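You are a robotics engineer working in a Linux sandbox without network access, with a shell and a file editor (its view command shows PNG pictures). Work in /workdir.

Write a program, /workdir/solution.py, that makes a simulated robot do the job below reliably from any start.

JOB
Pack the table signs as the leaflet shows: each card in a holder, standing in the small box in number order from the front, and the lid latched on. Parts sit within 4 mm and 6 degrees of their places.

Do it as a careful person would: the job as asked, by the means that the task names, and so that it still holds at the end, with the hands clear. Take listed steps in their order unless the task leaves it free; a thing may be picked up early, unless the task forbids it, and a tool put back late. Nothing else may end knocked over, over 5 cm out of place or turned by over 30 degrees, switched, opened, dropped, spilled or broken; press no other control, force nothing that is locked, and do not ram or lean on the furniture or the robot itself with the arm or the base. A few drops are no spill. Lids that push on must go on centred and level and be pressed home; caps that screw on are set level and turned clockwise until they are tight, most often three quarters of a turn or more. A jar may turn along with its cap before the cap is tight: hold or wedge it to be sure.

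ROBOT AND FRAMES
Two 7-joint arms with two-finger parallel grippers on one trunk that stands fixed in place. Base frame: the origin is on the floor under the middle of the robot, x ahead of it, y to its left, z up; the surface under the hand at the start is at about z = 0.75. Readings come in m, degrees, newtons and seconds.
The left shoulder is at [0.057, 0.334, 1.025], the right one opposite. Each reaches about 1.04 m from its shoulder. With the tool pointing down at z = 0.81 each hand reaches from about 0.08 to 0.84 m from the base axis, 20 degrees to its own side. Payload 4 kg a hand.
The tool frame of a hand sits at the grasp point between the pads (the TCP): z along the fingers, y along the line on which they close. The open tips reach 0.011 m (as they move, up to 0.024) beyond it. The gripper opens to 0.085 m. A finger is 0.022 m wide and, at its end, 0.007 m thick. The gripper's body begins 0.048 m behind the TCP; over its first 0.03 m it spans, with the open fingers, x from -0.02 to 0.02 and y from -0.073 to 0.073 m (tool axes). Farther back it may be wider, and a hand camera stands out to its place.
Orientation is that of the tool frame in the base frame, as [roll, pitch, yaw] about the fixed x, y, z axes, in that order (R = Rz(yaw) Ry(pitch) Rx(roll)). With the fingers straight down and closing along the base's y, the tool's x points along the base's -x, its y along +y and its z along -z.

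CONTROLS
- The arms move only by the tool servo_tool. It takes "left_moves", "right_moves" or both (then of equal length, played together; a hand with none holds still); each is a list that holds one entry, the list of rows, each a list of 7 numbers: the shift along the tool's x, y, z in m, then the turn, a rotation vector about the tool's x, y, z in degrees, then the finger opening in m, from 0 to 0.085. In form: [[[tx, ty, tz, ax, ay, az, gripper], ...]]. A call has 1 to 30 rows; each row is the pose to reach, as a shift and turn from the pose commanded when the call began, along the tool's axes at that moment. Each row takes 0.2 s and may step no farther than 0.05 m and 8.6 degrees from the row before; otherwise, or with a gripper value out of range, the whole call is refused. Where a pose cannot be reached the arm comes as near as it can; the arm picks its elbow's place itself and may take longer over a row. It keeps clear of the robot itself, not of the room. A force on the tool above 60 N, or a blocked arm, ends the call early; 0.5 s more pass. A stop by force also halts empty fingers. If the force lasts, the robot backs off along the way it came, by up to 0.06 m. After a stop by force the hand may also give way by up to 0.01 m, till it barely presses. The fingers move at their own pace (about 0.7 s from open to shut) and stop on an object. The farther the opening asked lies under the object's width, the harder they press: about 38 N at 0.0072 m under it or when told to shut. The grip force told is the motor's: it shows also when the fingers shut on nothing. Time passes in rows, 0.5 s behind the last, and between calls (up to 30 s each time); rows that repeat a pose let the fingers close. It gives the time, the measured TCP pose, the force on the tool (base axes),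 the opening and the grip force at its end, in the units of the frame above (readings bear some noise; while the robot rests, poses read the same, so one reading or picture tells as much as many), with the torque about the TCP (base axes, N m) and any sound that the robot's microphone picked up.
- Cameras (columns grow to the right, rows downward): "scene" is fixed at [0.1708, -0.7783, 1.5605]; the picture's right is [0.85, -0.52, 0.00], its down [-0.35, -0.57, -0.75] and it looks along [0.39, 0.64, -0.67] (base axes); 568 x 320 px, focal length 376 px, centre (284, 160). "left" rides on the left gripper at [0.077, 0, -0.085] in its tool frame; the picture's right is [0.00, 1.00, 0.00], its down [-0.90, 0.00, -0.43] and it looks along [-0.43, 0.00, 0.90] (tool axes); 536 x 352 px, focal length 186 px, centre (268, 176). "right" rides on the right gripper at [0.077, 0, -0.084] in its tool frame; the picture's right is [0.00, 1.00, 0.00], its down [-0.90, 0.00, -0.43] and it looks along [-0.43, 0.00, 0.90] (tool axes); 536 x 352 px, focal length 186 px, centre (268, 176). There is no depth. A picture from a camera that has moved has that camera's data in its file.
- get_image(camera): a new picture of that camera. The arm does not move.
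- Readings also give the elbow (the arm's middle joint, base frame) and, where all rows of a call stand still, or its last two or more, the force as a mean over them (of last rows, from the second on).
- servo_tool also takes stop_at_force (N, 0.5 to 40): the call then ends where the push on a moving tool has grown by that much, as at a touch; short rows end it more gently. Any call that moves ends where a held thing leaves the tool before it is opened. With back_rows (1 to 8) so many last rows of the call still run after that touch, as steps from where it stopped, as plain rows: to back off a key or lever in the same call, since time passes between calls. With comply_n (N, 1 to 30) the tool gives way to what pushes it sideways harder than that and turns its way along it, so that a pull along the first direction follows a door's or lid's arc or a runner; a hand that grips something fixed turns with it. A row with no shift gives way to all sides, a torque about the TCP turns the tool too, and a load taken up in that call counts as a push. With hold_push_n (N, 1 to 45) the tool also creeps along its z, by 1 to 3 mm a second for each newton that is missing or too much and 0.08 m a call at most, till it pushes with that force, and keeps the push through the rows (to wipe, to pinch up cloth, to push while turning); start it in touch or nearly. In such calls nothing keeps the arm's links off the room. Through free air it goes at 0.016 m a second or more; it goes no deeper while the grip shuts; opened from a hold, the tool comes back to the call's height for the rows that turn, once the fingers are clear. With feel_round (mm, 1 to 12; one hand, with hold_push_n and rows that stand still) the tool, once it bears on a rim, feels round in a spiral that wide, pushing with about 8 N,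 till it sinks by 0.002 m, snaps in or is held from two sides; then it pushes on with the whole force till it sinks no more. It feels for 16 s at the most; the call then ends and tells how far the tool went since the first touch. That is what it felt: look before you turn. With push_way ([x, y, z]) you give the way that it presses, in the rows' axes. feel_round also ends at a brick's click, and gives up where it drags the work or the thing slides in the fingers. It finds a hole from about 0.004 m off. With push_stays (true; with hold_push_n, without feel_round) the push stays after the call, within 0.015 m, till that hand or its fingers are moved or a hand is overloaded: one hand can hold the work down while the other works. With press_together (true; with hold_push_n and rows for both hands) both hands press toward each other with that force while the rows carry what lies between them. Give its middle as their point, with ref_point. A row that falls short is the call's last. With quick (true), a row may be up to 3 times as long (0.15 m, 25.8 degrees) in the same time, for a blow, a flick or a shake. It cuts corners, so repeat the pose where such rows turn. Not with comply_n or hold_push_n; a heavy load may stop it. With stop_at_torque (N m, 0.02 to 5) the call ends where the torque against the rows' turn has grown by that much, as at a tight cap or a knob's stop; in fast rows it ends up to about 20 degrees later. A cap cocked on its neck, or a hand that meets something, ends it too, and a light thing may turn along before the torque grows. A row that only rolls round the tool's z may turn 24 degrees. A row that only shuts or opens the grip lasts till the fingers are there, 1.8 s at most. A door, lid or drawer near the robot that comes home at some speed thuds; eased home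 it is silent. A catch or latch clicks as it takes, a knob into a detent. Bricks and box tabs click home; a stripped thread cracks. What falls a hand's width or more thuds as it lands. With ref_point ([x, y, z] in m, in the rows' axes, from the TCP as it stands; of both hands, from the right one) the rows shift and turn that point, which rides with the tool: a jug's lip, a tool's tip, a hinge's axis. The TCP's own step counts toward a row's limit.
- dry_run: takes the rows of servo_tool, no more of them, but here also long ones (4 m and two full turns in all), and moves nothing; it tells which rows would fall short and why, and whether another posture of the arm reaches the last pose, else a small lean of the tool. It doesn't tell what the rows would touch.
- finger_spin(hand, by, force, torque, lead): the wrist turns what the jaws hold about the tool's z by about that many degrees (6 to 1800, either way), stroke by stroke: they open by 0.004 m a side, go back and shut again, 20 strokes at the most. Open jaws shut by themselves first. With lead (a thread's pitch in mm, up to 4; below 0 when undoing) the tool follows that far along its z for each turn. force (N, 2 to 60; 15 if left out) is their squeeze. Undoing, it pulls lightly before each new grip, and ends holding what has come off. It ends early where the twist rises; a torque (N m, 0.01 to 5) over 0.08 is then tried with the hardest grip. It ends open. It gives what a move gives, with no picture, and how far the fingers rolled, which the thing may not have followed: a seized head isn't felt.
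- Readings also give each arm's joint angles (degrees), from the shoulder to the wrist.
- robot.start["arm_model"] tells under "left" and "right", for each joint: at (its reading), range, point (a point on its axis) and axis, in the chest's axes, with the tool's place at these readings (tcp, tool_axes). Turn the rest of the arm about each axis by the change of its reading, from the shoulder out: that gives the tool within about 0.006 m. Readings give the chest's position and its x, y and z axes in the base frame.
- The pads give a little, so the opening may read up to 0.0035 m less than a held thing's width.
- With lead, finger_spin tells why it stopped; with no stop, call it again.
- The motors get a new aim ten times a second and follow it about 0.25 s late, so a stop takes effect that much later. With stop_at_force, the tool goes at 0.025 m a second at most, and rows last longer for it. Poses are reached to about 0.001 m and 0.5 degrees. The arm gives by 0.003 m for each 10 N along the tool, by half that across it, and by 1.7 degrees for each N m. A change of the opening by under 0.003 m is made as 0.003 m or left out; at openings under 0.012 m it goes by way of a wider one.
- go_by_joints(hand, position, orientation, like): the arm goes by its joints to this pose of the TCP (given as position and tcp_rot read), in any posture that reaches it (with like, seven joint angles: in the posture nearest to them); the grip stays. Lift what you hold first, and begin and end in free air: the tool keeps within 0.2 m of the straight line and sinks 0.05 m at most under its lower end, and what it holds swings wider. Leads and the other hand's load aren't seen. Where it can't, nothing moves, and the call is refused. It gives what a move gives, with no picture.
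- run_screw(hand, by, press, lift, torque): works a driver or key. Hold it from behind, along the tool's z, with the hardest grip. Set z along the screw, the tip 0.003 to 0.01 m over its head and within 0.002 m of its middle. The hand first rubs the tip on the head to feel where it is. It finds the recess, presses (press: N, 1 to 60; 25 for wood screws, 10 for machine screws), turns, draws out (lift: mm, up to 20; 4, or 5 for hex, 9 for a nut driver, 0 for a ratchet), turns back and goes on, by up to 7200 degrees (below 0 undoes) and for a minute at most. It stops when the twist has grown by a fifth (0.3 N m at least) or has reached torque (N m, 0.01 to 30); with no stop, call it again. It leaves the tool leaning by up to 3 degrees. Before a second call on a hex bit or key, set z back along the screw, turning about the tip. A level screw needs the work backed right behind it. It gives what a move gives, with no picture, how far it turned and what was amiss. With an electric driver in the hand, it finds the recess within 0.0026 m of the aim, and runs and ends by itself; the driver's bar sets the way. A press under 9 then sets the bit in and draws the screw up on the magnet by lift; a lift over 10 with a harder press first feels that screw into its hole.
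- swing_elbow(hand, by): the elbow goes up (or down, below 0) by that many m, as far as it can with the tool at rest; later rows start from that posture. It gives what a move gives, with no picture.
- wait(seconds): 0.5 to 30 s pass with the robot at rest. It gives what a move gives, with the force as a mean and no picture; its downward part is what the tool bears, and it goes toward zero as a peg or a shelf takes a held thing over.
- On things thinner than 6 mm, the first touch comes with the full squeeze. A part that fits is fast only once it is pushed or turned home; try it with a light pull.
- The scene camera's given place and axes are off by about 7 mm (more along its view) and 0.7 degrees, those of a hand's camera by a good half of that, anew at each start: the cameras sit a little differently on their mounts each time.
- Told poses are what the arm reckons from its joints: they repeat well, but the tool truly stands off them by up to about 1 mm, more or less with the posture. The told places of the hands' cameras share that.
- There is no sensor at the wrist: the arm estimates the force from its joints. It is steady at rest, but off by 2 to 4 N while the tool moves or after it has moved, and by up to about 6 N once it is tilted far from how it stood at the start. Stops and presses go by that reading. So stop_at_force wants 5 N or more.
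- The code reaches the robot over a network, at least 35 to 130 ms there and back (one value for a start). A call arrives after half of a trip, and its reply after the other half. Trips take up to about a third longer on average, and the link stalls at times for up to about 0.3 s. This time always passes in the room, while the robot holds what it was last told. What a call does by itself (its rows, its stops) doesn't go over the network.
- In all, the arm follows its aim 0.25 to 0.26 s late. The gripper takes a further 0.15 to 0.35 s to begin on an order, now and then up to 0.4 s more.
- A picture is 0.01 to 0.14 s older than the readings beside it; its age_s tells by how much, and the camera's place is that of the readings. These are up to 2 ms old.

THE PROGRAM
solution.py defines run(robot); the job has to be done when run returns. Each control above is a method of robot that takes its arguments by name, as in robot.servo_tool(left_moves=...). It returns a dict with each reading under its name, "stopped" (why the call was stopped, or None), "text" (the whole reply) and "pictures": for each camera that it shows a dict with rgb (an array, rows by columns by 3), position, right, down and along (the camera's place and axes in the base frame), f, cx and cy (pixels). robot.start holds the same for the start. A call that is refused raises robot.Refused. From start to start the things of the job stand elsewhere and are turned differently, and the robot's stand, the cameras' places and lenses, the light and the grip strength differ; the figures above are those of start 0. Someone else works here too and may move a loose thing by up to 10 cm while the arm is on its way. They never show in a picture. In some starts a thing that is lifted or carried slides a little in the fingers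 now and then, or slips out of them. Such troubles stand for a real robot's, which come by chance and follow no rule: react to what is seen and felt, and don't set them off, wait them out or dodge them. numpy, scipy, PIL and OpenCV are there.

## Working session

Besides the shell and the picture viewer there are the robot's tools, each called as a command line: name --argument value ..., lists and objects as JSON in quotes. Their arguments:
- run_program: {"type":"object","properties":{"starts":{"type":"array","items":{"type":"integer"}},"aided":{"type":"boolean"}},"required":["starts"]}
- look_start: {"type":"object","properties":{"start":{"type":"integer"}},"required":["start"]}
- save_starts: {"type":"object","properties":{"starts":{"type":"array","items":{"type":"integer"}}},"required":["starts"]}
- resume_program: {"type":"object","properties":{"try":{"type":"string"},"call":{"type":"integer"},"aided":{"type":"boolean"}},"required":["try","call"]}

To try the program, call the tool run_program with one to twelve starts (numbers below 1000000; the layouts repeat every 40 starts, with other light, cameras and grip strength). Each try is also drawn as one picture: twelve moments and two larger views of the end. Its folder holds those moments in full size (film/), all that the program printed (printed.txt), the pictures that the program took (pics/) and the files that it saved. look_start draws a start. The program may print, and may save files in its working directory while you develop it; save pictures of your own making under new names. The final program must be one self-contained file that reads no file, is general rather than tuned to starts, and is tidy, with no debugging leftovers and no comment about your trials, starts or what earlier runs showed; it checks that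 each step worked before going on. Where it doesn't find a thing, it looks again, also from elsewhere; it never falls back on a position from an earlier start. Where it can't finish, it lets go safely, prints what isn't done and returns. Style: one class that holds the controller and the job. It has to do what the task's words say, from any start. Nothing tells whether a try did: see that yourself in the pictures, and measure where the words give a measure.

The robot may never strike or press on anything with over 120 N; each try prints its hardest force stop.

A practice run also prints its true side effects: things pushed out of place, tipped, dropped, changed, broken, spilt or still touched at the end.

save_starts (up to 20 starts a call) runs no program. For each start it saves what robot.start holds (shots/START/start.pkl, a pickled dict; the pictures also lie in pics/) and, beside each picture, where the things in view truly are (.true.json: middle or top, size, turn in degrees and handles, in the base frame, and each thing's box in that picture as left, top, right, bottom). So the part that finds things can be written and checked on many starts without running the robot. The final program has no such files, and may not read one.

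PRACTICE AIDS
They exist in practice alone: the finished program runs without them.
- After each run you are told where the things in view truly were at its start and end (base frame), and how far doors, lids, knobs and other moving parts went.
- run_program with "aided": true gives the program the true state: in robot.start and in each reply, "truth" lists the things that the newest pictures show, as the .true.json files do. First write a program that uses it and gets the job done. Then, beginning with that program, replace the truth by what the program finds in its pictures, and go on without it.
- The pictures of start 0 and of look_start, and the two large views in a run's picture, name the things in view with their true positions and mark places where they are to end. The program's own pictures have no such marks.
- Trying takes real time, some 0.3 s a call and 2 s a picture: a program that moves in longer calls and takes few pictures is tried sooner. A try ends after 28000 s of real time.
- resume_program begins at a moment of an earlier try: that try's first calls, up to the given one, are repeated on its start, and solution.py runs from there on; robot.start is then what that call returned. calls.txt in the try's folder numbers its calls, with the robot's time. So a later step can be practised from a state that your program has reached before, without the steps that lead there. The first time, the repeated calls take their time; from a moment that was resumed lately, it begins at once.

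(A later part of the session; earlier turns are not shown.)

run_program --starts '[40,42,44,45,46,47,48,49,50,52,53,55]' --aided true

```text
start 40: the program ran to its end; ended at 348 s after 225 calls; force stops 0; side effects: none; picture: runs/027_start40/film.png
truly, at the start (base frame, m): small clear box middle [0.541, -0.086, 0.797], turned -88.0 degrees; lid with the black handle middle [0.522, -0.376, 0.769], turned 48.0 degrees; acrylic sign holder middle [0.411, 0.137, 0.781], turned -90.0 degrees; red table card middle [0.538, 0.329, 0.791], turned -10.0 degrees; acrylic sign holder middle [0.51, 0.138, 0.781], turned -88.0 degrees; yellow table card middle [0.528, 0.27, 0.791], turned -10.0 degrees; acrylic sign holder middle [0.58, 0.132, 0.781], turned -93.0 degrees; green table card middle [0.543, 0.359, 0.791], turned -10.0 degrees; acrylic sign holder middle [0.701, 0.138, 0.781], turned -62.0 degrees; blue table card middle [0.532, 0.296, 0.791], turned -10.0 degrees; right latch of the small box middle [0.545, -0.2, 0.81], turned to 158.0 degrees (shut 0.0, open 158.0); left latch of the small box middle [0.537, 0.027, 0.81], turned to 158.0 degrees (shut 0.0, open 158.0); card rack middle [0.535, 0.312, 0.76], turned -10.0 degrees; marker pack middle [0.465, 0.435, 0.759], turned -3.0 degrees; red timer middle [0.615, 0.435, 0.759], turned -95.0 degrees; table sign leaflet middle [0.759, -0.29, 0.895], turned -90.0 degrees
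truly, at the end (base frame, m): small clear box middle [0.545, -0.084, 0.797], turned -88.0 degrees; lid with the black handle middle [0.544, -0.084, 0.85], turned 92.0 degrees; acrylic sign holder middle [0.606, -0.081, 0.785], turned -87.0 degrees; red table card middle [0.484, -0.086, 0.793], turned -88.0 degrees; acrylic sign holder middle [0.484, -0.086, 0.785], turned -88.0 degrees; yellow table card middle [0.525, -0.085, 0.793], turned -88.0 degrees; acrylic sign holder middle [0.525, -0.084, 0.785], turned -88.0 degrees; green table card middle [0.566, -0.082, 0.793], turned -88.0 degrees; acrylic sign holder middle [0.566, -0.082, 0.785], turned -88.0 degrees; blue table card middle [0.606, -0.082, 0.793], turned -87.0 degrees; marker pack middle [0.465, 0.435, 0.759], turned -3.0 degrees; card rack middle [0.535, 0.314, 0.76], turned -10.0 degrees; brown kit box inner wall middle [0.54, 0.531, 0.751], turned to -0.0 degrees (shut 90.0, open 0.0); brown kit box left front ear middle [0.417, 0.591, 0.751], turned to -0.0 degrees (shut 90.0, open 0.0); right latch of the small box middle [0.549, -0.191, 0.84], turned to -0.0 degrees (shut 0.0, open 158.0); brown kit box wall top middle [0.54, 0.56, 0.751], turned to -0.0 degrees (shut 90.0, open 0.0)
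truly, parts that move: right latch of the small box turns from 0 (shut) to 158 (open) degrees: 158 at the start, -0 to 158 on the way, -0 at the end; left latch of the small box turns from 0 (shut) to 158 (open) degrees: 158 at the start, -0 to 158 on the way, -0 at the end; brown kit box inner wall turns from 90 (shut) to 0 (open) degrees: -0 at the start, -0 to -0 on the way, -0 at the end; brown kit box left front ear turns from 90 (shut) to 0 (open) degrees: -0 at the start, -0 to -0 on the way, -0 at the end; brown kit box wall top turns from 90 (shut) to 0 (open) degrees: -0 at the start, -0 to -0 on the way, -0 at the end; brown kit box front wall turns from 90 (shut) to 0 (open) degrees: -0 at the start, -0 to -0 on the way, -0 at the end
  MISS left [ 1.1 -2.9 -0.3] [540.1 -61.  905. ] [-88.  22.   0.] [ 24.  42.  -9.  77. -16.  50.  66.] []
  SLIP yellow table left d [-0.6 -0.7 -8. ] tilt 4 want 2.8 gap 1.5 t 166.5 at [0.528, 0.276, 0.894]
  SLIP yellow table left d [ 0.1  0.  -7.3] tilt 3 want 0.1 gap 1.5 t 168.1 at [0.541, 0.129, 0.892]
  SLIP yellow table left d [-0.1  0.3  0. ] tilt 3 want 0.1 gap 1.5 t 175.0 at [0.541, 0.129, 0.892]
  SLIP green table left d [ 0.2  0.  -7.1] tilt 3 want 0.3 gap 1.5 t 200.7 at [0.541, 0.129, 0.892]
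  SLIP green table left d [ 0.  -0.1 -0.1] tilt 3 want 0.2 gap 1.5 t 207.6 at [0.541, 0.129, 0.893]
  SLIP green table left d [-0.9 -0.1 -4.2] tilt 4 want 0.2 gap 1.5 t 210.7 at [0.563, -0.084, 0.896]
lid lean 0 gap 15.6
  SLIP lid right d [-0.7 -0.5 -3.9] tilt 0 want 0.2 gap 15.6 t 307.3 at [0.543, -0.084, 0.892]
  set down [0.4 0.1 0.6]
  RESULT lid [ 1. -1.  0.] 0 0
  push 96.0 [23.7 18.7] [-0.0, -0.0] 2

start 42: the program ran to its end; ended at 359 s after 226 calls; force stops 0; side effects: none; picture: runs/027_start42/film.png
truly, at the start (base frame, m): small clear box middle [0.561, -0.097, 0.797], turned -107.0 degrees; lid with the black handle middle [0.553, -0.414, 0.769], turned -50.0 degrees; acrylic sign holder middle [0.447, 0.132, 0.781], turned -84.0 degrees; red table card middle [0.511, 0.315, 0.791], turned 5.0 degrees; acrylic sign holder middle [0.53, 0.139, 0.781], turned -89.0 degrees; yellow table card middle [0.516, 0.256, 0.791], turned 5.0 degrees; acrylic sign holder middle [0.606, 0.132, 0.781], turned -86.0 degrees; green table card middle [0.508, 0.345, 0.791], turned 5.0 degrees; acrylic sign holder middle [0.752, 0.117, 0.781], turned -86.0 degrees; blue table card middle [0.514, 0.282, 0.791], turned 5.0 degrees; right latch of the small box middle [0.528, -0.205, 0.81], turned to 158.0 degrees (shut 0.0, open 158.0); left latch of the small box middle [0.595, 0.012, 0.81], turned to 158.0 degrees (shut 0.0, open 158.0); card rack middle [0.513, 0.299, 0.76], turned 5.0 degrees; table sign leaflet middle [0.805, -0.305, 0.895], turned -92.0 degrees; marker pack middle [0.515, 0.435, 0.759], turned -3.0 degrees
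truly, at the end (base frame, m): small clear box middle [0.561, -0.096, 0.797], turned -107.0 degrees; lid with the black handle middle [0.561, -0.097, 0.85], turned 73.0 degrees; acrylic sign holder middle [0.62, -0.114, 0.785], turned -107.0 degrees; red table card middle [0.503, -0.079, 0.793], turned -106.0 degrees; acrylic sign holder middle [0.503, -0.079, 0.785], turned -107.0 degrees; yellow table card middle [0.542, -0.09, 0.793], turned -107.0 degrees; acrylic sign holder middle [0.542, -0.09, 0.785], turned -107.0 degrees; green table card middle [0.581, -0.102, 0.793], turned -107.0 degrees; acrylic sign holder middle [0.581, -0.102, 0.785], turned -107.0 degrees; blue table card middle [0.62, -0.115, 0.793], turned -107.0 degrees; marker pack middle [0.515, 0.435, 0.759], turned -3.0 degrees; right latch of the small box middle [0.53, -0.199, 0.84], turned to -0.0 degrees (shut 0.0, open 158.0); card rack middle [0.512, 0.301, 0.76], turned 5.0 degrees; brown kit box left front ear middle [0.467, 0.591, 0.751], turned to -0.0 degrees (shut 90.0, open 0.0); brown kit box inner wall middle [0.59, 0.531, 0.751], turned to -0.0 degrees (shut 90.0, open 0.0); brown kit box wall top middle [0.59, 0.56, 0.751], turned to -0.0 degrees (shut 90.0, open 0.0)
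truly, parts that move: right latch of the small box turns from 0 (shut) to 158 (open) degrees: 158 at the start, -0 to 158 on the way, -0 at the end; left latch of the small box turns from 0 (shut) to 158 (open) degrees: 158 at the start, -0 to 158 on the way, -0 at the end; brown kit box left front ear turns from 90 (shut) to 0 (open) degrees: -0 at the start, -0 to -0 on the way, -0 at the end; brown kit box inner wall turns from 90 (shut) to 0 (open) degrees: -0 at the start, -0 to -0 on the way, -0 at the end; brown kit box wall top turns from 90 (shut) to 0 (open) degrees: -0 at the start, -0 to -0 on the way, -0 at the end; brown kit box front wall turns from 90 (shut) to 0 (open) degrees: -0 at the start, -0 to -0 on the way, -0 at the end
  SLIP holder right d [-0.5 -0.1 -5.7] tilt 10 want 9.8 gap 7.3 t 62.6 at [0.507, -0.081, 0.797]
  set down [ 0.1 -0.5  5.2]
  SLIP yellow table left d [-2.2  1.  -1. ] tilt 0 want 0.3 gap 1.6 t 178.8 at [0.543, -0.089, 0.899]
  SLIP blue table left d [-1.2  0.5 -4.5] tilt 3 want 0.2 gap 1.6 t 247.0 at [0.62, -0.115, 0.896]
  SLIP blue table left d [-0.5 -0.   0.3] tilt 3 want 0.1 gap 1.6 t 248.4 at [0.619, -0.115, 0.857]
lid lean 0 gap 15.6
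  set down [0.4 0.2 0.4]
  RESULT lid [0. 0. 0.] 0 0
  push 96.0 [21.3 21. ] [-0.0, -0.0] 2

start 44: the program ran to its end; ended at 436 s after 259 calls; force stops 0; side effects: none; picture: runs/027_start44/film.png
truly, at the start (base frame, m): small clear box middle [0.528, -0.191, 0.797], turned -93.0 degrees; lid with the black handle middle [0.487, -0.474, 0.769], turned -114.0 degrees; acrylic sign holder middle [0.425, 0.063, 0.781], turned -80.0 degrees; red table card middle [0.566, 0.236, 0.791], turned -10.0 degrees; acrylic sign holder middle [0.491, 0.057, 0.781], turned -89.0 degrees; yellow table card middle [0.556, 0.177, 0.791], turned -10.0 degrees; acrylic sign holder middle [0.561, 0.037, 0.781], turned -94.0 degrees; green table card middle [0.572, 0.266, 0.791], turned -10.0 degrees; acrylic sign holder middle [0.683, 0.02, 0.781], turned -91.0 degrees; blue table card middle [0.56, 0.203, 0.791], turned -10.0 degrees; right latch of the small box middle [0.522, -0.304, 0.81], turned to 158.0 degrees (shut 0.0, open 158.0); left latch of the small box middle [0.533, -0.077, 0.81], turned to 158.0 degrees (shut 0.0, open 158.0); table sign leaflet middle [0.747, -0.402, 0.895], turned -91.0 degrees; card rack middle [0.563, 0.219, 0.76], turned -10.0 degrees; marker pack middle [0.465, 0.335, 0.759], turned -3.0 degrees; red timer middle [0.615, 0.335, 0.759], turned -95.0 degrees
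truly, at the end (base frame, m): small clear box middle [0.531, -0.193, 0.797], turned -93.0 degrees; lid with the black handle middle [0.502, -0.167, 0.866], turned -93.0 degrees; acrylic sign holder middle [0.591, -0.196, 0.785], turned -93.0 degrees; red table card middle [0.469, -0.19, 0.793], turned -93.0 degrees; acrylic sign holder middle [0.47, -0.19, 0.785], turned -93.0 degrees; yellow table card middle [0.51, -0.191, 0.793], turned -93.0 degrees; acrylic sign holder middle [0.51, -0.191, 0.785], turned -93.0 degrees; green table card middle [0.548, -0.028, 0.751], turned -4.0 degrees; acrylic sign holder middle [0.552, -0.195, 0.785], turned -93.0 degrees; blue table card middle [0.591, -0.197, 0.793], turned -93.0 degrees; right latch of the small box middle [0.526, -0.3, 0.84], turned to -0.0 degrees (shut 0.0, open 158.0); marker pack middle [0.465, 0.335, 0.759], turned -3.0 degrees; brown kit box inner wall middle [0.54, 0.431, 0.751], turned to -0.0 degrees (shut 90.0, open 0.0); brown kit box wall top middle [0.54, 0.46, 0.751], turned to -0.0 degrees (shut 90.0, open 0.0); brown kit box front wall middle [0.54, 0.49, 0.751], turned to -0.0 degrees (shut 90.0, open 0.0); table sign leaflet middle [0.747, -0.402, 0.895], turned -91.0 degrees
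truly, parts that move: right latch of the small box turns from 0 (shut) to 158 (open) degrees: 158 at the start, -0 to 158 on the way, -0 at the end; left latch of the small box turns from 0 (shut) to 158 (open) degrees: 158 at the start, -0 to 158 on the way, -0 at the end; brown kit box left front ear turns from 90 (shut) to 0 (open) degrees: -0 at the start, -0 to -0 on the way, -0 at the end; brown kit box inner wall turns from 90 (shut) to 0 (open) degrees: -0 at the start, -0 to -0 on the way, -0 at the end; brown kit box wall top turns from 90 (shut) to 0 (open) degrees: -0 at the start, -0 to -0 on the way, -0 at the end; brown kit box front wall turns from 90 (shut) to 0 (open) degrees: -0 at the start, -0 to -0 on the way, -0 at the end
  SLIP holder right d [ 0.5 -0.1 -7.9] tilt 0 want 0.4 gap 7.2 t 38.7 at [0.424, 0.063, 0.891]
TROUBLE dropped holder
  SLIP holder right d [  -1.4   -0.5 -118.4] tilt 0 want 0.4 gap 0.0 t 39.6 at [0.424, 0.061, 0.781]
  STOP stopped in row 1 (right hand): the held thing left the tool; the commanded pose is now the measured one
   AFTER holder [0.424, 0.061, 0.781] in box frame [-117.   246.2    0. ] yaw -79.0 tilt 0 [0.75, 0.812]
   AFTER holder [0.491, 0.057, 0.781] in box frame [-49.9 245.7   0. ] yaw -89.0 tilt 0 [0.75, 0.812]
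   AFTER holder [0.561, 0.037, 0.781] in box frame [ 21.  229.4   0. ] yaw -94.0 tilt 0 [0.75, 0.812]
   AFTER holder [0.683, 0.02, 0.781] in box frame [143.7 218.8   0. ] yaw -91.0 tilt 0 [0.75, 0.812]
  SLIP holder right d [  2.6   1.3 -98.9] tilt 0 want 0.0 gap 0.0 t 92.2 at [0.49, 0.06, 0.781]
  STOP stopped in row 6 (right hand): the held thing left the tool; the commanded pose is now the measured one
TROUBLE dropped holder
   AFTER holder [0.589, -0.194, 0.785] in box frame [61.1  0.2  4. ] yaw -93.0 tilt 0 [0.754, 0.816]
   AFTER holder [0.49, 0.06, 0.781] in box frame [-51.1 248.7   0. ] yaw -89.0 tilt 0 [0.75, 0.812]
   AFTER holder [0.561, 0.037, 0.781] in box frame [ 21.  229.4   0. ] yaw -94.0 tilt 0 [0.75, 0.812]
   AFTER holder [0.683, 0.02, 0.781] in box frame [143.7 218.8   0. ] yaw -91.0 tilt 0 [0.75, 0.812]
  SLIP holder right d [-0.7  0.4 -6.3] tilt 0 want 0.1 gap 7.2 t 147.3 at [0.507, -0.19, 0.891]
  SLIP red table left d [-0.7 -1.  -6.5] tilt 2 want 0.1 gap 1.6 t 215.4 at [0.465, -0.187, 0.85]
   heard: thud 281.3
  SLIP green table left d [ -17.9   24.7 -149.8] tilt 90 want 0.3 gap 0.0 t 281.3 at [0.548, -0.028, 0.751]
  STOP stopped in row 5 (left hand): the held thing left the tool; the commanded pose is now the measured one
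TROUBLE dropped green table
   AFTER green table [0.548, -0.028, 0.751] in box frame [ 11.4 163.8   0. ] yaw -4.0 tilt 90 [0.75, 0.751]
lid lean 0 gap 15.6
  set down [ 0.4 -0.4  0.4]
  RESULT lid [-1.  -0.1  0. ] 0 0
  push 92.0 [27.7 26.6] [-0.0, -0.0] 2

start 45: the program ran to its end; ended at 371 s after 220 calls; force stops 0; side effects: none; picture: runs/027_start45/film.png
truly, at the start (base frame, m): small clear box middle [0.559, -0.038, 0.797], turned -91.0 degrees; lid with the black handle middle [0.591, -0.34, 0.769], turned 91.0 degrees; acrylic sign holder middle [0.467, 0.173, 0.781], turned -90.0 degrees; red table card middle [0.638, 0.368, 0.791], turned 9.0 degrees; acrylic sign holder middle [0.535, 0.173, 0.781], turned -95.0 degrees; yellow table card middle [0.648, 0.309, 0.791], turned 9.0 degrees; acrylic sign holder middle [0.614, 0.183, 0.781], turned -88.0 degrees; green table card middle [0.633, 0.398, 0.791], turned 9.0 degrees; acrylic sign holder middle [0.766, 0.141, 0.781], turned -106.0 degrees; blue table card middle [0.644, 0.335, 0.791], turned 9.0 degrees; right latch of the small box middle [0.558, -0.151, 0.81], turned to 158.0 degrees (shut 0.0, open 158.0); left latch of the small box middle [0.56, 0.076, 0.81], turned to 158.0 degrees (shut 0.0, open 158.0); marker pack middle [0.515, 0.485, 0.759], turned -3.0 degrees; table sign leaflet middle [0.804, -0.231, 0.895], turned -92.0 degrees; card rack middle [0.641, 0.351, 0.76], turned 9.0 degrees
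truly, at the end (base frame, m): small clear box middle [0.535, -0.134, 0.797], turned -88.0 degrees; lid with the black handle middle [0.534, -0.132, 0.85], turned 92.0 degrees; acrylic sign holder middle [0.596, -0.132, 0.785], turned -88.0 degrees; red table card middle [0.473, -0.135, 0.793], turned -88.0 degrees; acrylic sign holder middle [0.474, -0.135, 0.785], turned -88.0 degrees; yellow table card middle [0.514, -0.134, 0.793], turned -88.0 degrees; acrylic sign holder middle [0.514, -0.135, 0.785], turned -88.0 degrees; green table card middle [0.532, 0.046, 0.751], turned -15.0 degrees; acrylic sign holder middle [0.555, -0.134, 0.785], turned -88.0 degrees; blue table card middle [0.596, -0.132, 0.793], turned -88.0 degrees; right latch of the small box middle [0.538, -0.241, 0.84], turned to -0.0 degrees (shut 0.0, open 158.0); marker pack middle [0.515, 0.485, 0.759], turned -3.0 degrees; card rack middle [0.64, 0.354, 0.76], turned 9.0 degrees; brown kit box inner wall middle [0.59, 0.581, 0.751], turned to -0.0 degrees (shut 90.0, open 0.0); red timer middle [0.665, 0.485, 0.759], turned -95.0 degrees; brown kit box wall top middle [0.59, 0.61, 0.751], turned to -0.0 degrees (shut 90.0, open 0.0)
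truly, parts that move: right latch of the small box turns from 0 (shut) to 158 (open) degrees: 158 at the start, -0 to 158 on the way, -0 at the end; left latch of the small box turns from 0 (shut) to 158 (open) degrees: 158 at the start, -0 to 158 on the way, -0 at the end; brown kit box left front ear turns from 90 (shut) to 0 (open) degrees: -0 at the start, -0 to -0 on the way, -0 at the end; brown kit box inner wall turns from 90 (shut) to 0 (open) degrees: -0 at the start, -0 to -0 on the way, -0 at the end; brown kit box wall top turns from 90 (shut) to 0 (open) degrees: -0 at the start, -0 to -0 on the way, -0 at the end; brown kit box front wall turns from 90 (shut) to 0 (open) degrees: -0 at the start, -0 to -0 on the way, -0 at the end
  SLIP holder right d [ 0.6  0.4 -4. ] tilt 10 want 9.9 gap 7.2 t 71.1 at [0.476, -0.134, 0.798]
  set down [0.9 0.  3.6]
  SLIP yellow table left d [-0.8  0.7 -5.2] tilt 2 want 0.2 gap 1.6 t 197.1 at [0.513, -0.133, 0.895]
  SLIP yellow table left d [ 0.2  0.6 -0.7] tilt 2 want 0.1 gap 1.6 t 198.7 at [0.513, -0.134, 0.856]
   heard: thud 223.2
  SLIP green table left d [   0.2  -36.  -148.9] tilt 90 want 0.1 gap 0.0 t 223.2 at [0.532, 0.046, 0.751]
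  STOP stopped in row 12 (left hand): the held thing left the tool; the commanded pose is now the measured one
TROUBLE dropped green table
   AFTER green table [0.532, 0.046, 0.751] in box frame [  5.2 178.9   0. ] yaw -15.0 tilt 90 [0.75, 0.751]
  SLIP blue table left d [-0.7 -0.2 -4.1] tilt 1 want 0.3 gap 1.6 t 258.7 at [0.539, 0.082, 0.896]
lid lean 0 gap 15.6
  set down [0.3 0.4 0.9]
  RESULT lid [-1.  0.  0.] 0 0
  push 102.0 [15.7 13. ] [-0.0, -0.0] 2

start 46: the program ran to its end; ended at 336 s after 203 calls; force stops 1, the hardest at 60 N; side effects: sign holder on the floor; picture: runs/027_start46/film.png
truly, at the start (base frame, m): small clear box middle [0.572, -0.183, 0.797], turned -90.0 degrees; lid with the black handle middle [0.565, -0.449, 0.769], turned -176.0 degrees; acrylic sign holder middle [0.457, 0.04, 0.781], turned -92.0 degrees; red table card middle [0.704, 0.222, 0.791], turned 16.0 degrees; acrylic sign holder middle [0.538, 0.054, 0.781], turned -83.0 degrees; yellow table card middle [0.721, 0.165, 0.791], turned 16.0 degrees; acrylic sign holder middle [0.623, 0.039, 0.781], turned -85.0 degrees; green table card middle [0.696, 0.251, 0.791], turned 16.0 degrees; acrylic sign holder middle [0.81, -0.001, 0.781], turned -64.0 degrees; blue table card middle [0.714, 0.19, 0.791], turned 16.0 degrees; right latch of the small box middle [0.572, -0.296, 0.81], turned to 158.0 degrees (shut 0.0, open 158.0); left latch of the small box middle [0.573, -0.069, 0.81], turned to 158.0 degrees (shut 0.0, open 158.0); marker pack middle [0.515, 0.335, 0.759], turned -3.0 degrees
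truly, at the end (base frame, m): small clear box middle [0.57, -0.181, 0.797], turned -93.0 degrees; lid with the black handle middle [0.57, -0.181, 0.85], turned -93.0 degrees; acrylic sign holder middle [0.353, 0.055, 0.011], turned 132.0 degrees; red table card middle [0.509, -0.18, 0.793], turned -93.0 degrees; acrylic sign holder middle [0.631, -0.184, 0.785], turned -93.0 degrees; yellow table card middle [0.55, -0.179, 0.793], turned -92.0 degrees; acrylic sign holder middle [0.509, -0.18, 0.785], turned -93.0 degrees; green table card middle [0.695, 0.253, 0.791], turned 16.0 degrees; acrylic sign holder middle [0.55, -0.179, 0.785], turned -92.0 degrees; blue table card middle [0.63, -0.184, 0.793], turned -93.0 degrees; right latch of the small box middle [0.565, -0.289, 0.84], turned to -0.0 degrees (shut 0.0, open 158.0); brown kit box inner wall middle [0.59, 0.431, 0.751], turned to -0.0 degrees (shut 90.0, open 0.0); brown kit box front wall middle [0.59, 0.49, 0.751], turned to -0.0 degrees (shut 90.0, open 0.0); brown kit box middle [0.59, 0.613, 0.751], turned 0.0 degrees; red timer middle [0.665, 0.335, 0.759], turned -95.0 degrees; table sign leaflet middle [0.801, -0.422, 0.895], turned -91.0 degrees
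truly, parts that move: right latch of the small box turns from 0 (shut) to 158 (open) degrees: 158 at the start, -0 to 158 on the way, -0 at the end; left latch of the small box turns from 0 (shut) to 158 (open) degrees: 158 at the start, -0 to 158 on the way, -0 at the end; brown kit box left front ear turns from 90 (shut) to 0 (open) degrees: -0 at the start, -0 to -0 on the way, -0 at the end; brown kit box inner wall turns from 90 (shut) to 0 (open) degrees: -0 at the start, -0 to -0 on the way, -0 at the end; brown kit box wall top turns from 90 (shut) to 0 (open) degrees: -0 at the start, -0 to -0 on the way, -0 at the end; brown kit box front wall turns from 90 (shut) to 0 (open) degrees: -0 at the start, -0 to -0 on the way, -0 at the end; brown kit box right front ear turns from 90 (shut) to 0 (open) degrees: -0 at the start, -0 to -0 on the way, -0 at the end
   heard: thud 37.3
  SLIP holder right d [  16.1  -80.8 -114. ] tilt 0 want 0.1 gap 0.0 t 37.3 at [0.538, 0.054, 0.781]
  STOP stopped in row 6 (right hand): the held thing left the tool; the commanded pose is now the measured one
TROUBLE dropped holder
   AFTER holder [0.353, 0.055, 0.011] in box frame [-219.  238. -764.] yaw 132.0 tilt 104 [-0.014, 0.036]
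   AFTER holder [0.538, 0.054, 0.781] in box frame [-34. 237.   0.] yaw -83.0 tilt 0 [0.75, 0.812]
   AFTER holder [0.623, 0.039, 0.781] in box frame [ 51. 222.   0.] yaw -85.0 tilt 0 [0.75, 0.812]
   AFTER holder [0.81, -0.001, 0.781] in box frame [238. 182.   0.] yaw -64.0 tilt 0 [0.75, 0.812]
  SLIP holder right d [ 0.1  0.9 -5. ] tilt 0 want 0.1 gap 7.2 t 114.7 at [0.551, -0.183, 0.794]
  set down [0.8 0.5 6.3]
lid lean 0 gap 15.6
  set down [ 0.7 -0.9 -0. ]
  RESULT lid [ 0. -2.  0.] 0 0
  STOP stopped in row 2 (left hand): the force on the tool passed its limit at 60 N (the readings are from after the stop); the commanded pose is now the measured one
  push 92.0 [2.3 1.5] [-0.0, -0.0] 2

start 47: the program ran to its end; ended at 366 s after 224 calls; force stops 0; side effects: none; picture: runs/027_start47/film.png
truly, at the start (base frame, m): small clear box middle [0.609, -0.194, 0.797], turned -81.0 degrees; lid with the black handle middle [0.636, -0.47, 0.769], turned -72.0 degrees; acrylic sign holder middle [0.516, 0.04, 0.781], turned -84.0 degrees; red table card middle [0.663, 0.236, 0.791], turned -7.0 degrees; acrylic sign holder middle [0.598, 0.029, 0.781], turned -88.0 degrees; yellow table card middle [0.656, 0.176, 0.791], turned -7.0 degrees; acrylic sign holder middle [0.68, 0.047, 0.781], turned -86.0 degrees; green table card middle [0.667, 0.265, 0.791], turned -7.0 degrees; acrylic sign holder middle [0.824, -0.002, 0.781], turned -88.0 degrees; blue table card middle [0.659, 0.202, 0.791], turned -7.0 degrees; right latch of the small box middle [0.627, -0.306, 0.81], turned to 158.0 degrees (shut 0.0, open 158.0); card rack middle [0.661, 0.219, 0.76], turned -7.0 degrees; marker pack middle [0.565, 0.335, 0.759], turned -3.0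 degrees; left latch of the small box middle [0.59, -0.082, 0.81], turned to 158.0 degrees (shut 0.0, open 158.0); red timer middle [0.715, 0.335, 0.759], turned -95.0 degrees; brown kit box inner wall middle [0.64, 0.431, 0.751], turned to -0.0 degrees (shut 90.0, open 0.0)
truly, at the end (base frame, m): small clear box middle [0.61, -0.193, 0.797], turned -81.0 degrees; lid with the black handle middle [0.609, -0.192, 0.85], turned -81.0 degrees; acrylic sign holder middle [0.67, -0.184, 0.785], turned -82.0 degrees; red table card middle [0.55, -0.202, 0.793], turned -81.0 degrees; acrylic sign holder middle [0.549, -0.202, 0.785], turned -81.0 degrees; yellow table card middle [0.589, -0.196, 0.793], turned -82.0 degrees; acrylic sign holder middle [0.59, -0.196, 0.785], turned -82.0 degrees; green table card middle [0.63, -0.19, 0.793], turned -82.0 degrees; acrylic sign holder middle [0.63, -0.19, 0.785], turned -82.0 degrees; blue table card middle [0.671, -0.184, 0.793], turned -82.0 degrees; brown kit box left front ear middle [0.517, 0.491, 0.751], turned to -0.0 degrees (shut 90.0, open 0.0); right latch of the small box middle [0.626, -0.299, 0.84], turned to -0.0 degrees (shut 0.0, open 158.0); marker pack middle [0.565, 0.335, 0.759], turned -3.0 degrees; brown kit box left side middle [0.517, 0.613, 0.751], turned to 0.0 degrees (shut 90.0, open 0.0); brown kit box inner wall middle [0.64, 0.431, 0.751], turned to -0.0 degrees (shut 90.0, open 0.0); brown kit box wall top middle [0.64, 0.46, 0.751], turned to -0.0 degrees (shut 90.0, open 0.0)
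truly, parts that move: right latch of the small box turns from 0 (shut) to 158 (open) degrees: 158 at the start, -0 to 158 on the way, -0 at the end; left latch of the small box turns from 0 (shut) to 158 (open) degrees: 158 at the start, -0 to 158 on the way, -0 at the end; brown kit box inner wall turns from 90 (shut) to 0 (open) degrees: -0 at the start, -0 to -0 on the way, -0 at the end; brown kit box left front ear turns from 90 (shut) to 0 (open) degrees: -0 at the start, -0 to -0 on the way, -0 at the end; brown kit box left side turns from 90 (shut) to 0 (open) degrees: 0 at the start, 0 to 0 on the way, 0 at the end; brown kit box wall top turns from 90 (shut) to 0 (open) degrees: -0 at the start, -0 to -0 on the way, -0 at the end; brown kit box front wall turns from 90 (shut) to 0 (open) degrees: -0 at the start, -0 to -0 on the way, -0 at the end; brown kit box right front ear turns from 90 (shut) to 0 (open) degrees: -0 at the start, -0 to -0 on the way, -0 at the end
lid lean 0 gap 15.6
  set down [-0.1  0.5  0.9]
  RESULT lid [0. 0. 0.] 0 0
  push 98.0 [18.5 19.2] [-0.0, -0.0] 2

start 48: the program ran to its end; ended at 322 s after 200 calls; force stops 0; side effects: none; picture: runs/027_start48/film.png
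truly, at the start (base frame, m): small clear box middle [0.546, -0.188, 0.797], turned -102.0 degrees; lid with the black handle middle [0.573, -0.476, 0.769], turned -90.0 degrees; acrylic sign holder middle [0.452, 0.08, 0.781], turned -89.0 degrees; red table card middle [0.579, 0.214, 0.791], turned 9.0 degrees; acrylic sign holder middle [0.545, 0.033, 0.781], turned -90.0 degrees; yellow table card middle [0.589, 0.155, 0.791], turned 9.0 degrees; acrylic sign holder middle [0.608, 0.032, 0.781], turned -92.0 degrees; green table card middle [0.574, 0.244, 0.791], turned 9.0 degrees; acrylic sign holder middle [0.781, -0.046, 0.781], turned -116.0 degrees; blue table card middle [0.585, 0.181, 0.791], turned 9.0 degrees; right latch of the small box middle [0.522, -0.299, 0.81], turned to 158.0 degrees (shut 0.0, open 158.0); left latch of the small box middle [0.57, -0.077, 0.81], turned to 158.0 degrees (shut 0.0, open 158.0); card rack middle [0.582, 0.198, 0.76], turned 9.0 degrees; marker pack middle [0.515, 0.335, 0.759], turned -3.0 degrees; red timer middle [0.665, 0.335, 0.759], turned -95.0 degrees
truly, at the end (base frame, m): small clear box middle [0.551, -0.182, 0.797], turned -102.0 degrees; lid with the black handle middle [0.552, -0.182, 0.85], turned -102.0 degrees; acrylic sign holder middle [0.61, -0.195, 0.785], turned -102.0 degrees; red table card middle [0.492, -0.169, 0.793], turned -102.0 degrees; acrylic sign holder middle [0.492, -0.169, 0.785], turned -102.0 degrees; yellow table card middle [0.531, -0.18, 0.793], turned -102.0 degrees; acrylic sign holder middle [0.531, -0.179, 0.785], turned -102.0 degrees; green table card middle [0.575, 0.245, 0.791], turned 9.0 degrees; acrylic sign holder middle [0.86, -0.105, 0.781], turned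 -90.0 degrees; blue table card middle [0.611, -0.195, 0.793], turned -102.0 degrees; right latch of the small box middle [0.528, -0.287, 0.84], turned to -0.0 degrees (shut 0.0, open 158.0); brown kit box left front ear middle [0.467, 0.491, 0.751], turned to -0.0 degrees (shut 90.0, open 0.0); marker pack middle [0.515, 0.335, 0.759], turned -3.0 degrees; brown kit box inner wall middle [0.59, 0.431, 0.751], turned to -0.0 degrees (shut 90.0, open 0.0); brown kit box front wall middle [0.59, 0.49, 0.751], turned to -0.0 degrees (shut 90.0, open 0.0); brown kit box left side middle [0.467, 0.613, 0.751], turned to 0.0 degrees (shut 90.0, open 0.0)
truly, parts that move: right latch of the small box turns from 0 (shut) to 158 (open) degrees: 158 at the start, -0 to 158 on the way, -0 at the end; left latch of the small box turns from 0 (shut) to 158 (open) degrees: 158 at the start, -0 to 158 on the way, -0 at the end; brown kit box left front ear turns from 90 (shut) to 0 (open) degrees: -0 at the start, -0 to -0 on the way, -0 at the end; brown kit box inner wall turns from 90 (shut) to 0 (open) degrees: -0 at the start, -0 to -0 on the way, -0 at the end; brown kit box wall top turns from 90 (shut) to 0 (open) degrees: -0 at the start, -0 to -0 on the way, -0 at the end; brown kit box front wall turns from 90 (shut) to 0 (open) degrees: -0 at the start, -0 to -0 on the way, -0 at the end; brown kit box left side turns from 90 (shut) to 0 (open) degrees: 0 at the start, 0 to 0 on the way, 0 at the end
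   heard: thud 103.1
  SLIP holder right d [ -10.4 -102.7 -118.8] tilt 167 want 0.1 gap 0.0 t 103.1 at [0.86, -0.104, 0.781]
  STOP stopped in row 6 (right hand): the held thing left the tool; the commanded pose is now the measured one
TROUBLE dropped holder
  SLIP holder right d [ -11.1 -103.4 -118.4] tilt 167 want 0.1 gap 0.0 t 104.4 at [0.86, -0.105, 0.781]
   AFTER holder [0.607, -0.2, 0.785] in box frame [61.2  0.7  4. ] yaw -102.0 tilt 0 [0.754, 0.816]
   AFTER holder [0.486, -0.176, 0.785] in box frame [-62.2  -0.9   4. ] yaw -102.0 tilt 0 [0.754, 0.816]
   AFTER holder [0.527, -0.185, 0.785] in box frame [-20.2  -1.2   4. ] yaw -102.0 tilt 0 [0.754, 0.816]
   AFTER holder [0.86, -0.105, 0.781] in box frame [288.9 146.3  -3. ] yaw -90.0 tilt 167 [0.747, 0.816]
  SLIP red table left d [-0.2  0.  -4.8] tilt 2 want 0.1 gap 1.7 t 140.5 at [0.547, 0.026, 0.895]
  SLIP red table left d [-0.1  0.5  0. ] tilt 2 want 0.2 gap 1.7 t 147.0 at [0.547, 0.027, 0.895]
  SLIP yellow table left d [-1.  -0.4 -2.8] tilt 1 want 0.2 gap 1.7 t 174.0 at [0.546, 0.027, 0.897]
  SLIP yellow table left d [-0.7  0.1 -7.8] tilt 3 want 0.1 gap 1.7 t 177.1 at [0.546, 0.027, 0.892]
  SLIP yellow table left d [-0.9  0.  -0. ] tilt 3 want 0.1 gap 1.7 t 180.5 at [0.545, 0.027, 0.892]
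lid lean 0 gap 15.6
  set down [-0.  -0.5  0.3]
  RESULT lid [-0.2  1.   0. ] 0 0
  push 96.0 [19.6 19.2] [-0.0, -0.0] 2

start 49: the program ran to its end; ended at 362 s after 220 calls; force stops 0; side effects: none; picture: runs/027_start49/film.png
truly, at the start (base frame, m): small clear box middle [0.571, -0.218, 0.797], turned -82.0 degrees; lid with the black handle middle [0.566, -0.489, 0.769], turned -72.0 degrees; acrylic sign holder middle [0.463, 0.025, 0.781], turned -84.0 degrees; red table card middle [0.685, 0.228, 0.791], turned -15.0 degrees; acrylic sign holder middle [0.541, 0.034, 0.781], turned -103.0 degrees; yellow table card middle [0.669, 0.17, 0.791], turned -15.0 degrees; acrylic sign holder middle [0.622, 0.016, 0.781], turned -95.0 degrees; green table card middle [0.693, 0.257, 0.791], turned -15.0 degrees; acrylic sign holder middle [0.785, -0.019, 0.781], turned -82.0 degrees; blue table card middle [0.676, 0.195, 0.791], turned -15.0 degrees; brown kit box left front ear middle [0.467, 0.491, 0.751], turned to -0.0 degrees (shut 90.0, open 0.0); brown kit box left side middle [0.467, 0.613, 0.751], turned to 0.0 degrees (shut 90.0, open 0.0); left latch of the small box middle [0.556, -0.105, 0.81], turned to 158.0 degrees (shut 0.0, open 158.0); right latch of the small box middle [0.586, -0.33, 0.81], turned to 158.0 degrees (shut 0.0, open 158.0); brown kit box left back ear middle [0.467, 0.736, 0.751], turned to 0.0 degrees (shut 90.0, open 0.0); brown kit box front wall middle [0.59, 0.49, 0.751], turned to -0.0 degrees (shut 90.0, open 0.0)
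truly, at the end (base frame, m): small clear box middle [0.57, -0.219, 0.797], turned -82.0 degrees; lid with the black handle middle [0.571, -0.218, 0.85], turned -82.0 degrees; acrylic sign holder middle [0.63, -0.211, 0.785], turned -82.0 degrees; red table card middle [0.509, -0.23, 0.793], turned -81.0 degrees; acrylic sign holder middle [0.51, -0.229, 0.785], turned -81.0 degrees; yellow table card middle [0.55, -0.224, 0.793], turned -81.0 degrees; acrylic sign holder middle [0.55, -0.223, 0.785], turned -81.0 degrees; green table card middle [0.695, 0.258, 0.799], turned -16.0 degrees; acrylic sign holder middle [0.59, -0.217, 0.785], turned -82.0 degrees; blue table card middle [0.63, -0.211, 0.793], turned -82.0 degrees; right latch of the small box middle [0.586, -0.325, 0.84], turned to 0.0 degrees (shut 0.0, open 158.0); marker pack middle [0.515, 0.335, 0.759], turned -3.0 degrees; brown kit box inner wall middle [0.59, 0.431, 0.751], turned to -0.0 degrees (shut 90.0, open 0.0); brown kit box wall top middle [0.59, 0.46, 0.751], turned to -0.0 degrees (shut 90.0, open 0.0); brown kit box front wall middle [0.59, 0.49, 0.751], turned to -0.0 degrees (shut 90.0, open 0.0); brown kit box middle [0.59, 0.613, 0.751], turned 0.0 degrees
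truly, parts that move: brown kit box left front ear turns from 90 (shut) to 0 (open) degrees: -0 at the start, -0 to -0 on the way, -0 at the end; brown kit box left side turns from 90 (shut) to 0 (open) degrees: 0 at the start, 0 to 0 on the way, 0 at the end; left latch of the small box turns from 0 (shut) to 158 (open) degrees: 158 at the start, -0 to 158 on the way, 0 at the end; right latch of the small box turns from 0 (shut) to 158 (open) degrees: 158 at the start, -0 to 158 on the way, 0 at the end; brown kit box left back ear turns from 90 (shut) to 0 (open) degrees: 0 at the start, 0 to 0 on the way, 0 at the end; brown kit box front wall turns from 90 (shut) to 0 (open) degrees: -0 at the start, -0 to -0 on the way, -0 at the end; brown kit box inner wall turns from 90 (shut) to 0 (open) degrees: -0 at the start, -0 to -0 on the way, -0 at the end; brown kit box wall top turns from 90 (shut) to 0 (open) degrees: -0 at the start, -0 to -0 on the way, -0 at the end
  SLIP holder right d [ 0.7  0.4 -5.8] tilt 0 want 0.2 gap 7.1 t 113.1 at [0.591, -0.214, 0.794]
  set down [0.4 0.3 5.8]
  SLIP green table left d [  3.1   1.4 -74.1] tilt 9 want 3.0 gap 0.0 t 208.9 at [0.696, 0.259, 0.799]
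  STOP stopped in row 6 (left hand): the held thing left the tool; the commanded pose is now the measured one
  SLIP green table left d [  53.5  284.4 -100.8] tilt 9 want 0.1 gap 0.0 t 212.4 at [0.696, 0.259, 0.799]
TROUBLE dropped green table
   AFTER green table [0.696, 0.259, 0.799] in box frame [190.2 455.    5. ] yaw -16.0 tilt 9 [0.755, 0.842]
  SLIP blue table left d [-1.7 -0.3 -5.7] tilt 4 want 0.2 gap 1.5 t 258.9 at [0.631, -0.208, 0.895]
  SLIP blue table left d [ 0.2 -0.2  0.1] tilt 4 want 0.3 gap 1.5 t 260.4 at [0.632, -0.21, 0.858]
lid lean 0 gap 15.5
  set down [ 0.1 -0.3  0. ]
  RESULT lid [-0. -0.  0.] 0 0
  push 102.0 [16.7 13.9] [-0.0, -0.0] 2

start 50: the program ran to its end; ended at 437 s after 260 calls; force stops 0; side effects: none; picture: runs/027_start50/film.png
truly, at the start (base frame, m): small clear box middle [0.637, -0.207, 0.797], turned -96.0 degrees; lid with the black handle middle [0.617, -0.466, 0.769], turned 91.0 degrees; acrylic sign holder middle [0.495, 0.044, 0.781], turned -87.0 degrees; red table card middle [0.589, 0.211, 0.791], turned 3.0 degrees; acrylic sign holder middle [0.59, 0.024, 0.781], turned -88.0 degrees; yellow table card middle [0.592, 0.151, 0.791], turned 3.0 degrees; acrylic sign holder middle [0.676, 0.04, 0.781], turned -83.0 degrees; green table card middle [0.588, 0.241, 0.791], turned 3.0 degrees; acrylic sign holder middle [0.784, 0.066, 0.781], turned -104.0 degrees; blue table card middle [0.591, 0.178, 0.791], turned 3.0 degrees; right latch of the small box middle [0.625, -0.32, 0.81], turned to 158.0 degrees (shut 0.0, open 158.0); card rack middle [0.59, 0.195, 0.76], turned 3.0 degrees; left latch of the small box middle [0.65, -0.094, 0.81], turned to 158.0 degrees (shut 0.0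, open 158.0); marker pack middle [0.565, 0.335, 0.759], turned -3.0 degrees
truly, at the end (base frame, m): small clear box middle [0.639, -0.207, 0.797], turned -97.0 degrees; lid with the black handle middle [0.639, -0.205, 0.85], turned 83.0 degrees; acrylic sign holder middle [0.699, -0.214, 0.785], turned -96.0 degrees; red table card middle [0.578, -0.2, 0.793], turned -97.0 degrees; acrylic sign holder middle [0.578, -0.2, 0.785], turned -97.0 degrees; yellow table card middle [0.617, -0.205, 0.793], turned -97.0 degrees; acrylic sign holder middle [0.618, -0.205, 0.785], turned -97.0 degrees; green table card middle [0.659, -0.208, 0.793], turned -96.0 degrees; acrylic sign holder middle [0.659, -0.209, 0.785], turned -96.0 degrees; blue table card middle [0.699, -0.214, 0.793], turned -96.0 degrees; right latch of the small box middle [0.626, -0.318, 0.839], turned to 16.4 degrees (shut 0.0, open 158.0); brown kit box inner wall middle [0.64, 0.431, 0.751], turned to -0.0 degrees (shut 90.0, open 0.0); brown kit box front wall middle [0.64, 0.49, 0.751], turned to -0.0 degrees (shut 90.0, open 0.0); card rack middle [0.59, 0.195, 0.76], turned 3.0 degrees; brown kit box middle [0.64, 0.613, 0.751], turned 0.0 degrees; red timer middle [0.715, 0.335, 0.759], turned -95.0 degrees
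truly, parts that move: right latch of the small box turns from 0 (shut) to 158 (open) degrees: 158 at the start, 15.3 to 158 on the way, 16.4 at the end; left latch of the small box turns from 0 (shut) to 158 (open) degrees: 158 at the start, -0 to 158 on the way, -0 at the end; brown kit box left front ear turns from 90 (shut) to 0 (open) degrees: -0 at the start, -0 to -0 on the way, -0 at the end; brown kit box left side turns from 90 (shut) to 0 (open) degrees: 0 at the start, 0 to 0 on the way, 0 at the end; brown kit box inner wall turns from 90 (shut) to 0 (open) degrees: -0 at the start, -0 to -0 on the way, -0 at the end; brown kit box wall top turns from 90 (shut) to 0 (open) degrees: -0 at the start, -0 to -0 on the way, -0 at the end; brown kit box front wall turns from 90 (shut) to 0 (open) degrees: -0 at the start, -0 to -0 on the way, -0 at the end
card green 30 -22.5 direct False
  handover gap 1.7 [0.3, -0.1, 0.2] [-0.5, -1.5, 1.3]
card blue 40 -30.0 direct False
  handover gap 1.7 [-0.8, -0.2, 1.3] [-3.5, -2.8, 1.5]
lid lean 0 gap 15.7
  set down [ 0.3 -0.2  0.9]
  RESULT lid [-1.  -0.1  0. ] 0 0

start 52: the program ran to its end; ended at 371 s after 224 calls; force stops 1, the hardest at 60 N; side effects: none; picture: runs/027_start52/film.png
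truly, at the start (base frame, m): small clear box middle [0.601, -0.08, 0.797], turned -88.0 degrees; lid with the black handle middle [0.623, -0.382, 0.769], turned 168.0 degrees; acrylic sign holder middle [0.515, 0.156, 0.781], turned -100.0 degrees; red table card middle [0.564, 0.34, 0.791], turned -5.0 degrees; acrylic sign holder middle [0.586, 0.142, 0.781], turned -94.0 degrees; yellow table card middle [0.558, 0.28, 0.791], turned -5.0 degrees; acrylic sign holder middle [0.658, 0.127, 0.781], turned -80.0 degrees; green table card middle [0.566, 0.369, 0.791], turned -5.0 degrees; acrylic sign holder middle [0.851, 0.093, 0.781], turned -120.0 degrees; blue table card middle [0.56, 0.306, 0.791], turned -5.0 degrees; right latch of the small box middle [0.606, -0.194, 0.81], turned to 158.0 degrees (shut 0.0, open 158.0); left latch of the small box middle [0.596, 0.033, 0.81], turned to 158.0 degrees (shut 0.0, open 158.0); card rack middle [0.562, 0.323, 0.76], turned -5.0 degrees; marker pack middle [0.565, 0.435, 0.759], turned -3.0 degrees
truly, at the end (base frame, m): small clear box middle [0.604, -0.081, 0.797], turned -87.0 degrees; lid with the black handle middle [0.603, -0.081, 0.85], turned -87.0 degrees; acrylic sign holder middle [0.665, -0.078, 0.785], turned -87.0 degrees; red table card middle [0.543, -0.083, 0.793], turned -88.0 degrees; acrylic sign holder middle [0.543, -0.083, 0.785], turned -88.0 degrees; yellow table card middle [0.584, -0.082, 0.793], turned -88.0 degrees; acrylic sign holder middle [0.584, -0.081, 0.785], turned -87.0 degrees; green table card middle [0.587, 0.162, 0.751], turned -12.0 degrees; acrylic sign holder middle [0.624, -0.08, 0.785], turned -87.0 degrees; blue table card middle [0.665, -0.078, 0.793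], turned -88.0 degrees; marker pack middle [0.565, 0.435, 0.759], turned -3.0 degrees; card rack middle [0.562, 0.323, 0.76], turned -5.0 degrees; right latch of the small box middle [0.609, -0.188, 0.84], turned to 0.0 degrees (shut 0.0, open 158.0); brown kit box inner wall middle [0.64, 0.531, 0.751], turned to -0.0 degrees (shut 90.0, open 0.0); brown kit box wall top middle [0.64, 0.56, 0.751], turned to -0.0 degrees (shut 90.0, open 0.0); brown kit box front wall middle [0.64, 0.59, 0.751], turned to -0.0 degrees (shut 90.0, open 0.0)
truly, parts that move: right latch of the small box turns from 0 (shut) to 158 (open) degrees: 158 at the start, -0 to 158 on the way, 0 at the end; left latch of the small box turns from 0 (shut) to 158 (open) degrees: 158 at the start, -0 to 158 on the way, -0 at the end; brown kit box left front ear turns from 90 (shut) to 0 (open) degrees: -0 at the start, -0 to -0 on the way, -0 at the end; brown kit box inner wall turns from 90 (shut) to 0 (open) degrees: -0 at the start, -0 to -0 on the way, -0 at the end; brown kit box wall top turns from 90 (shut) to 0 (open) degrees: -0 at the start, -0 to -0 on the way, -0 at the end; brown kit box right front ear turns from 90 (shut) to 0 (open) degrees: -0 at the start, -0 to -0 on the way, -0 at the end; brown kit box left side turns from 90 (shut) to 0 (open) degrees: 0 at the start, 0 to 0 on the way, 0 at the end; brown kit box front wall turns from 90 (shut) to 0 (open) degrees: -0 at the start, -0 to -0 on the way, -0 at the end
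  SLIP holder right d [-1.3 -0.3 -5.6] tilt 10 want 10.0 gap 7.3 t 64.5 at [0.544, -0.083, 0.894]
  SLIP holder right d [-0.8 -0.5 -2.9] tilt 0 want 0.2 gap 7.3 t 111.9 at [0.622, -0.081, 0.894]
   heard: thud 212.4
  SLIP green table left d [ -17.3   12.7 -148.6] tilt 90 want 0.2 gap 0.0 t 212.4 at [0.587, 0.162, 0.751]
  STOP stopped in row 9 (left hand): the held thing left the tool; the commanded pose is now the measured one
TROUBLE dropped green table
   AFTER green table [0.587, 0.162, 0.751] in box frame [ -5.5 242.3   0. ] yaw -12.0 tilt 90 [0.75, 0.751]
lid lean 0 gap 15.6
  SLIP lid right d [-0.7 -0.1 -7.1] tilt 0 want 0.3 gap 15.6 t 326.8 at [0.602, -0.08, 0.887]
  set down [0.6 0.3 0.3]
  RESULT lid [ 1. -0.  0.] 0 0
  STOP stopped in row 2 (left hand): the force on the tool passed its limit at 60 N (the readings are from after the stop); the commanded pose is now the measured one
  push 94.0 [1.6 2.9] [-0.0, -0.0] 2

start 53: the program ran to its end; ended at 421 s after 256 calls; force stops 0; side effects: none; picture: runs/027_start53/film.png
truly, at the start (base frame, m): small clear box middle [0.638, -0.224, 0.797], turned -98.0 degrees; lid with the black handle middle [0.594, -0.502, 0.769], turned 91.0 degrees; acrylic sign holder middle [0.493, 0.04, 0.781], turned -86.0 degrees; red table card middle [0.682, 0.215, 0.791], turned -5.0 degrees; acrylic sign holder middle [0.595, 0.003, 0.781], turned -93.0 degrees; yellow table card middle [0.677, 0.155, 0.791], turned -5.0 degrees; acrylic sign holder middle [0.678, -0.001, 0.781], turned -85.0 degrees; green table card middle [0.684, 0.245, 0.791], turned -5.0 degrees; acrylic sign holder middle [0.831, 0.019, 0.781], turned -61.0 degrees; blue table card middle [0.679, 0.182, 0.791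], turned -5.0 degrees; brown kit box left side middle [0.517, 0.613, 0.751], turned to 0.0 degrees (shut 90.0, open 0.0); brown kit box left back ear middle [0.517, 0.736, 0.751], turned to 0.0 degrees (shut 90.0, open 0.0); brown kit box left front ear middle [0.517, 0.491, 0.751], turned to -0.0 degrees (shut 90.0, open 0.0); brown kit box middle [0.64, 0.613, 0.751], turned 0.0 degrees; right latch of the small box middle [0.621, -0.336, 0.81], turned to 158.0 degrees (shut 0.0, open 158.0); brown kit box back wall middle [0.64, 0.736, 0.751], turned to -0.0 degrees (shut 90.0, open 0.0)
truly, at the end (base frame, m): small clear box middle [0.639, -0.224, 0.797], turned -99.0 degrees; lid with the black handle middle [0.64, -0.225, 0.85], turned 81.0 degrees; acrylic sign holder middle [0.699, -0.235, 0.785], turned -99.0 degrees; red table card middle [0.579, -0.214, 0.793], turned -99.0 degrees; acrylic sign holder middle [0.579, -0.215, 0.785], turned -99.0 degrees; yellow table card middle [0.62, -0.221, 0.793], turned -99.0 degrees; acrylic sign holder middle [0.619, -0.221, 0.785], turned -99.0 degrees; green table card middle [0.66, -0.229, 0.793], turned -99.0 degrees; acrylic sign holder middle [0.659, -0.229, 0.785], turned -99.0 degrees; blue table card middle [0.699, -0.236, 0.793], turned -99.0 degrees; right latch of the small box middle [0.622, -0.33, 0.84], turned to -0.0 degrees (shut 0.0, open 158.0); marker pack middle [0.565, 0.335, 0.759], turned -3.0 degrees; left latch of the small box middle [0.656, -0.118, 0.84], turned to -0.0 degrees (shut 0.0, open 158.0)
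truly, parts that move: brown kit box left side turns from 90 (shut) to 0 (open) degrees: 0 at the start, 0 to 0 on the way, 0 at the end; brown kit box left back ear turns from 90 (shut) to 0 (open) degrees: 0 at the start, 0 to 0 on the way, 0 at the end; brown kit box left front ear turns from 90 (shut) to 0 (open) degrees: -0 at the start, -0 to -0 on the way, -0 at the end; right latch of the small box turns from 0 (shut) to 158 (open) degrees: 158 at the start, -0 to 158 on the way, -0 at the end; brown kit box back wall turns from 90 (shut) to 0 (open) degrees: -0 at the start, -0 to -0 on the way, -0 at the end; left latch of the small box turns from 0 (shut) to 158 (open) degrees: 158 at the start, -0 to 158 on the way, -0 at the end; brown kit box inner wall turns from 90 (shut) to 0 (open) degrees: -0 at the start, -0 to -0 on the way, -0 at the end; brown kit box wall top turns from 90 (shut) to 0 (open) degrees: -0 at the start, -0 to -0 on the way, -0 at the end
  set down [0.7 0.3 9.3]
  SLIP holder right d [-0.1 -0.5 -3.4] tilt 0 want 0.3 gap 7.2 t 108.0 at [0.659, -0.227, 0.893]
  SLIP red table left d [-1.9  0.1 -3.8] tilt 5 want 3.4 gap 1.5 t 136.3 at [0.68, 0.221, 0.896]
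  SLIP red table left d [ 0.3 -0.5 -0. ] tilt 3 want 0.1 gap 1.5 t 144.9 at [0.618, -0.009, 0.897]
  SLIP yellow table left d [-0.7  0.6 -3.7] tilt 4 want 0.3 gap 1.5 t 180.8 at [0.618, -0.222, 0.898]
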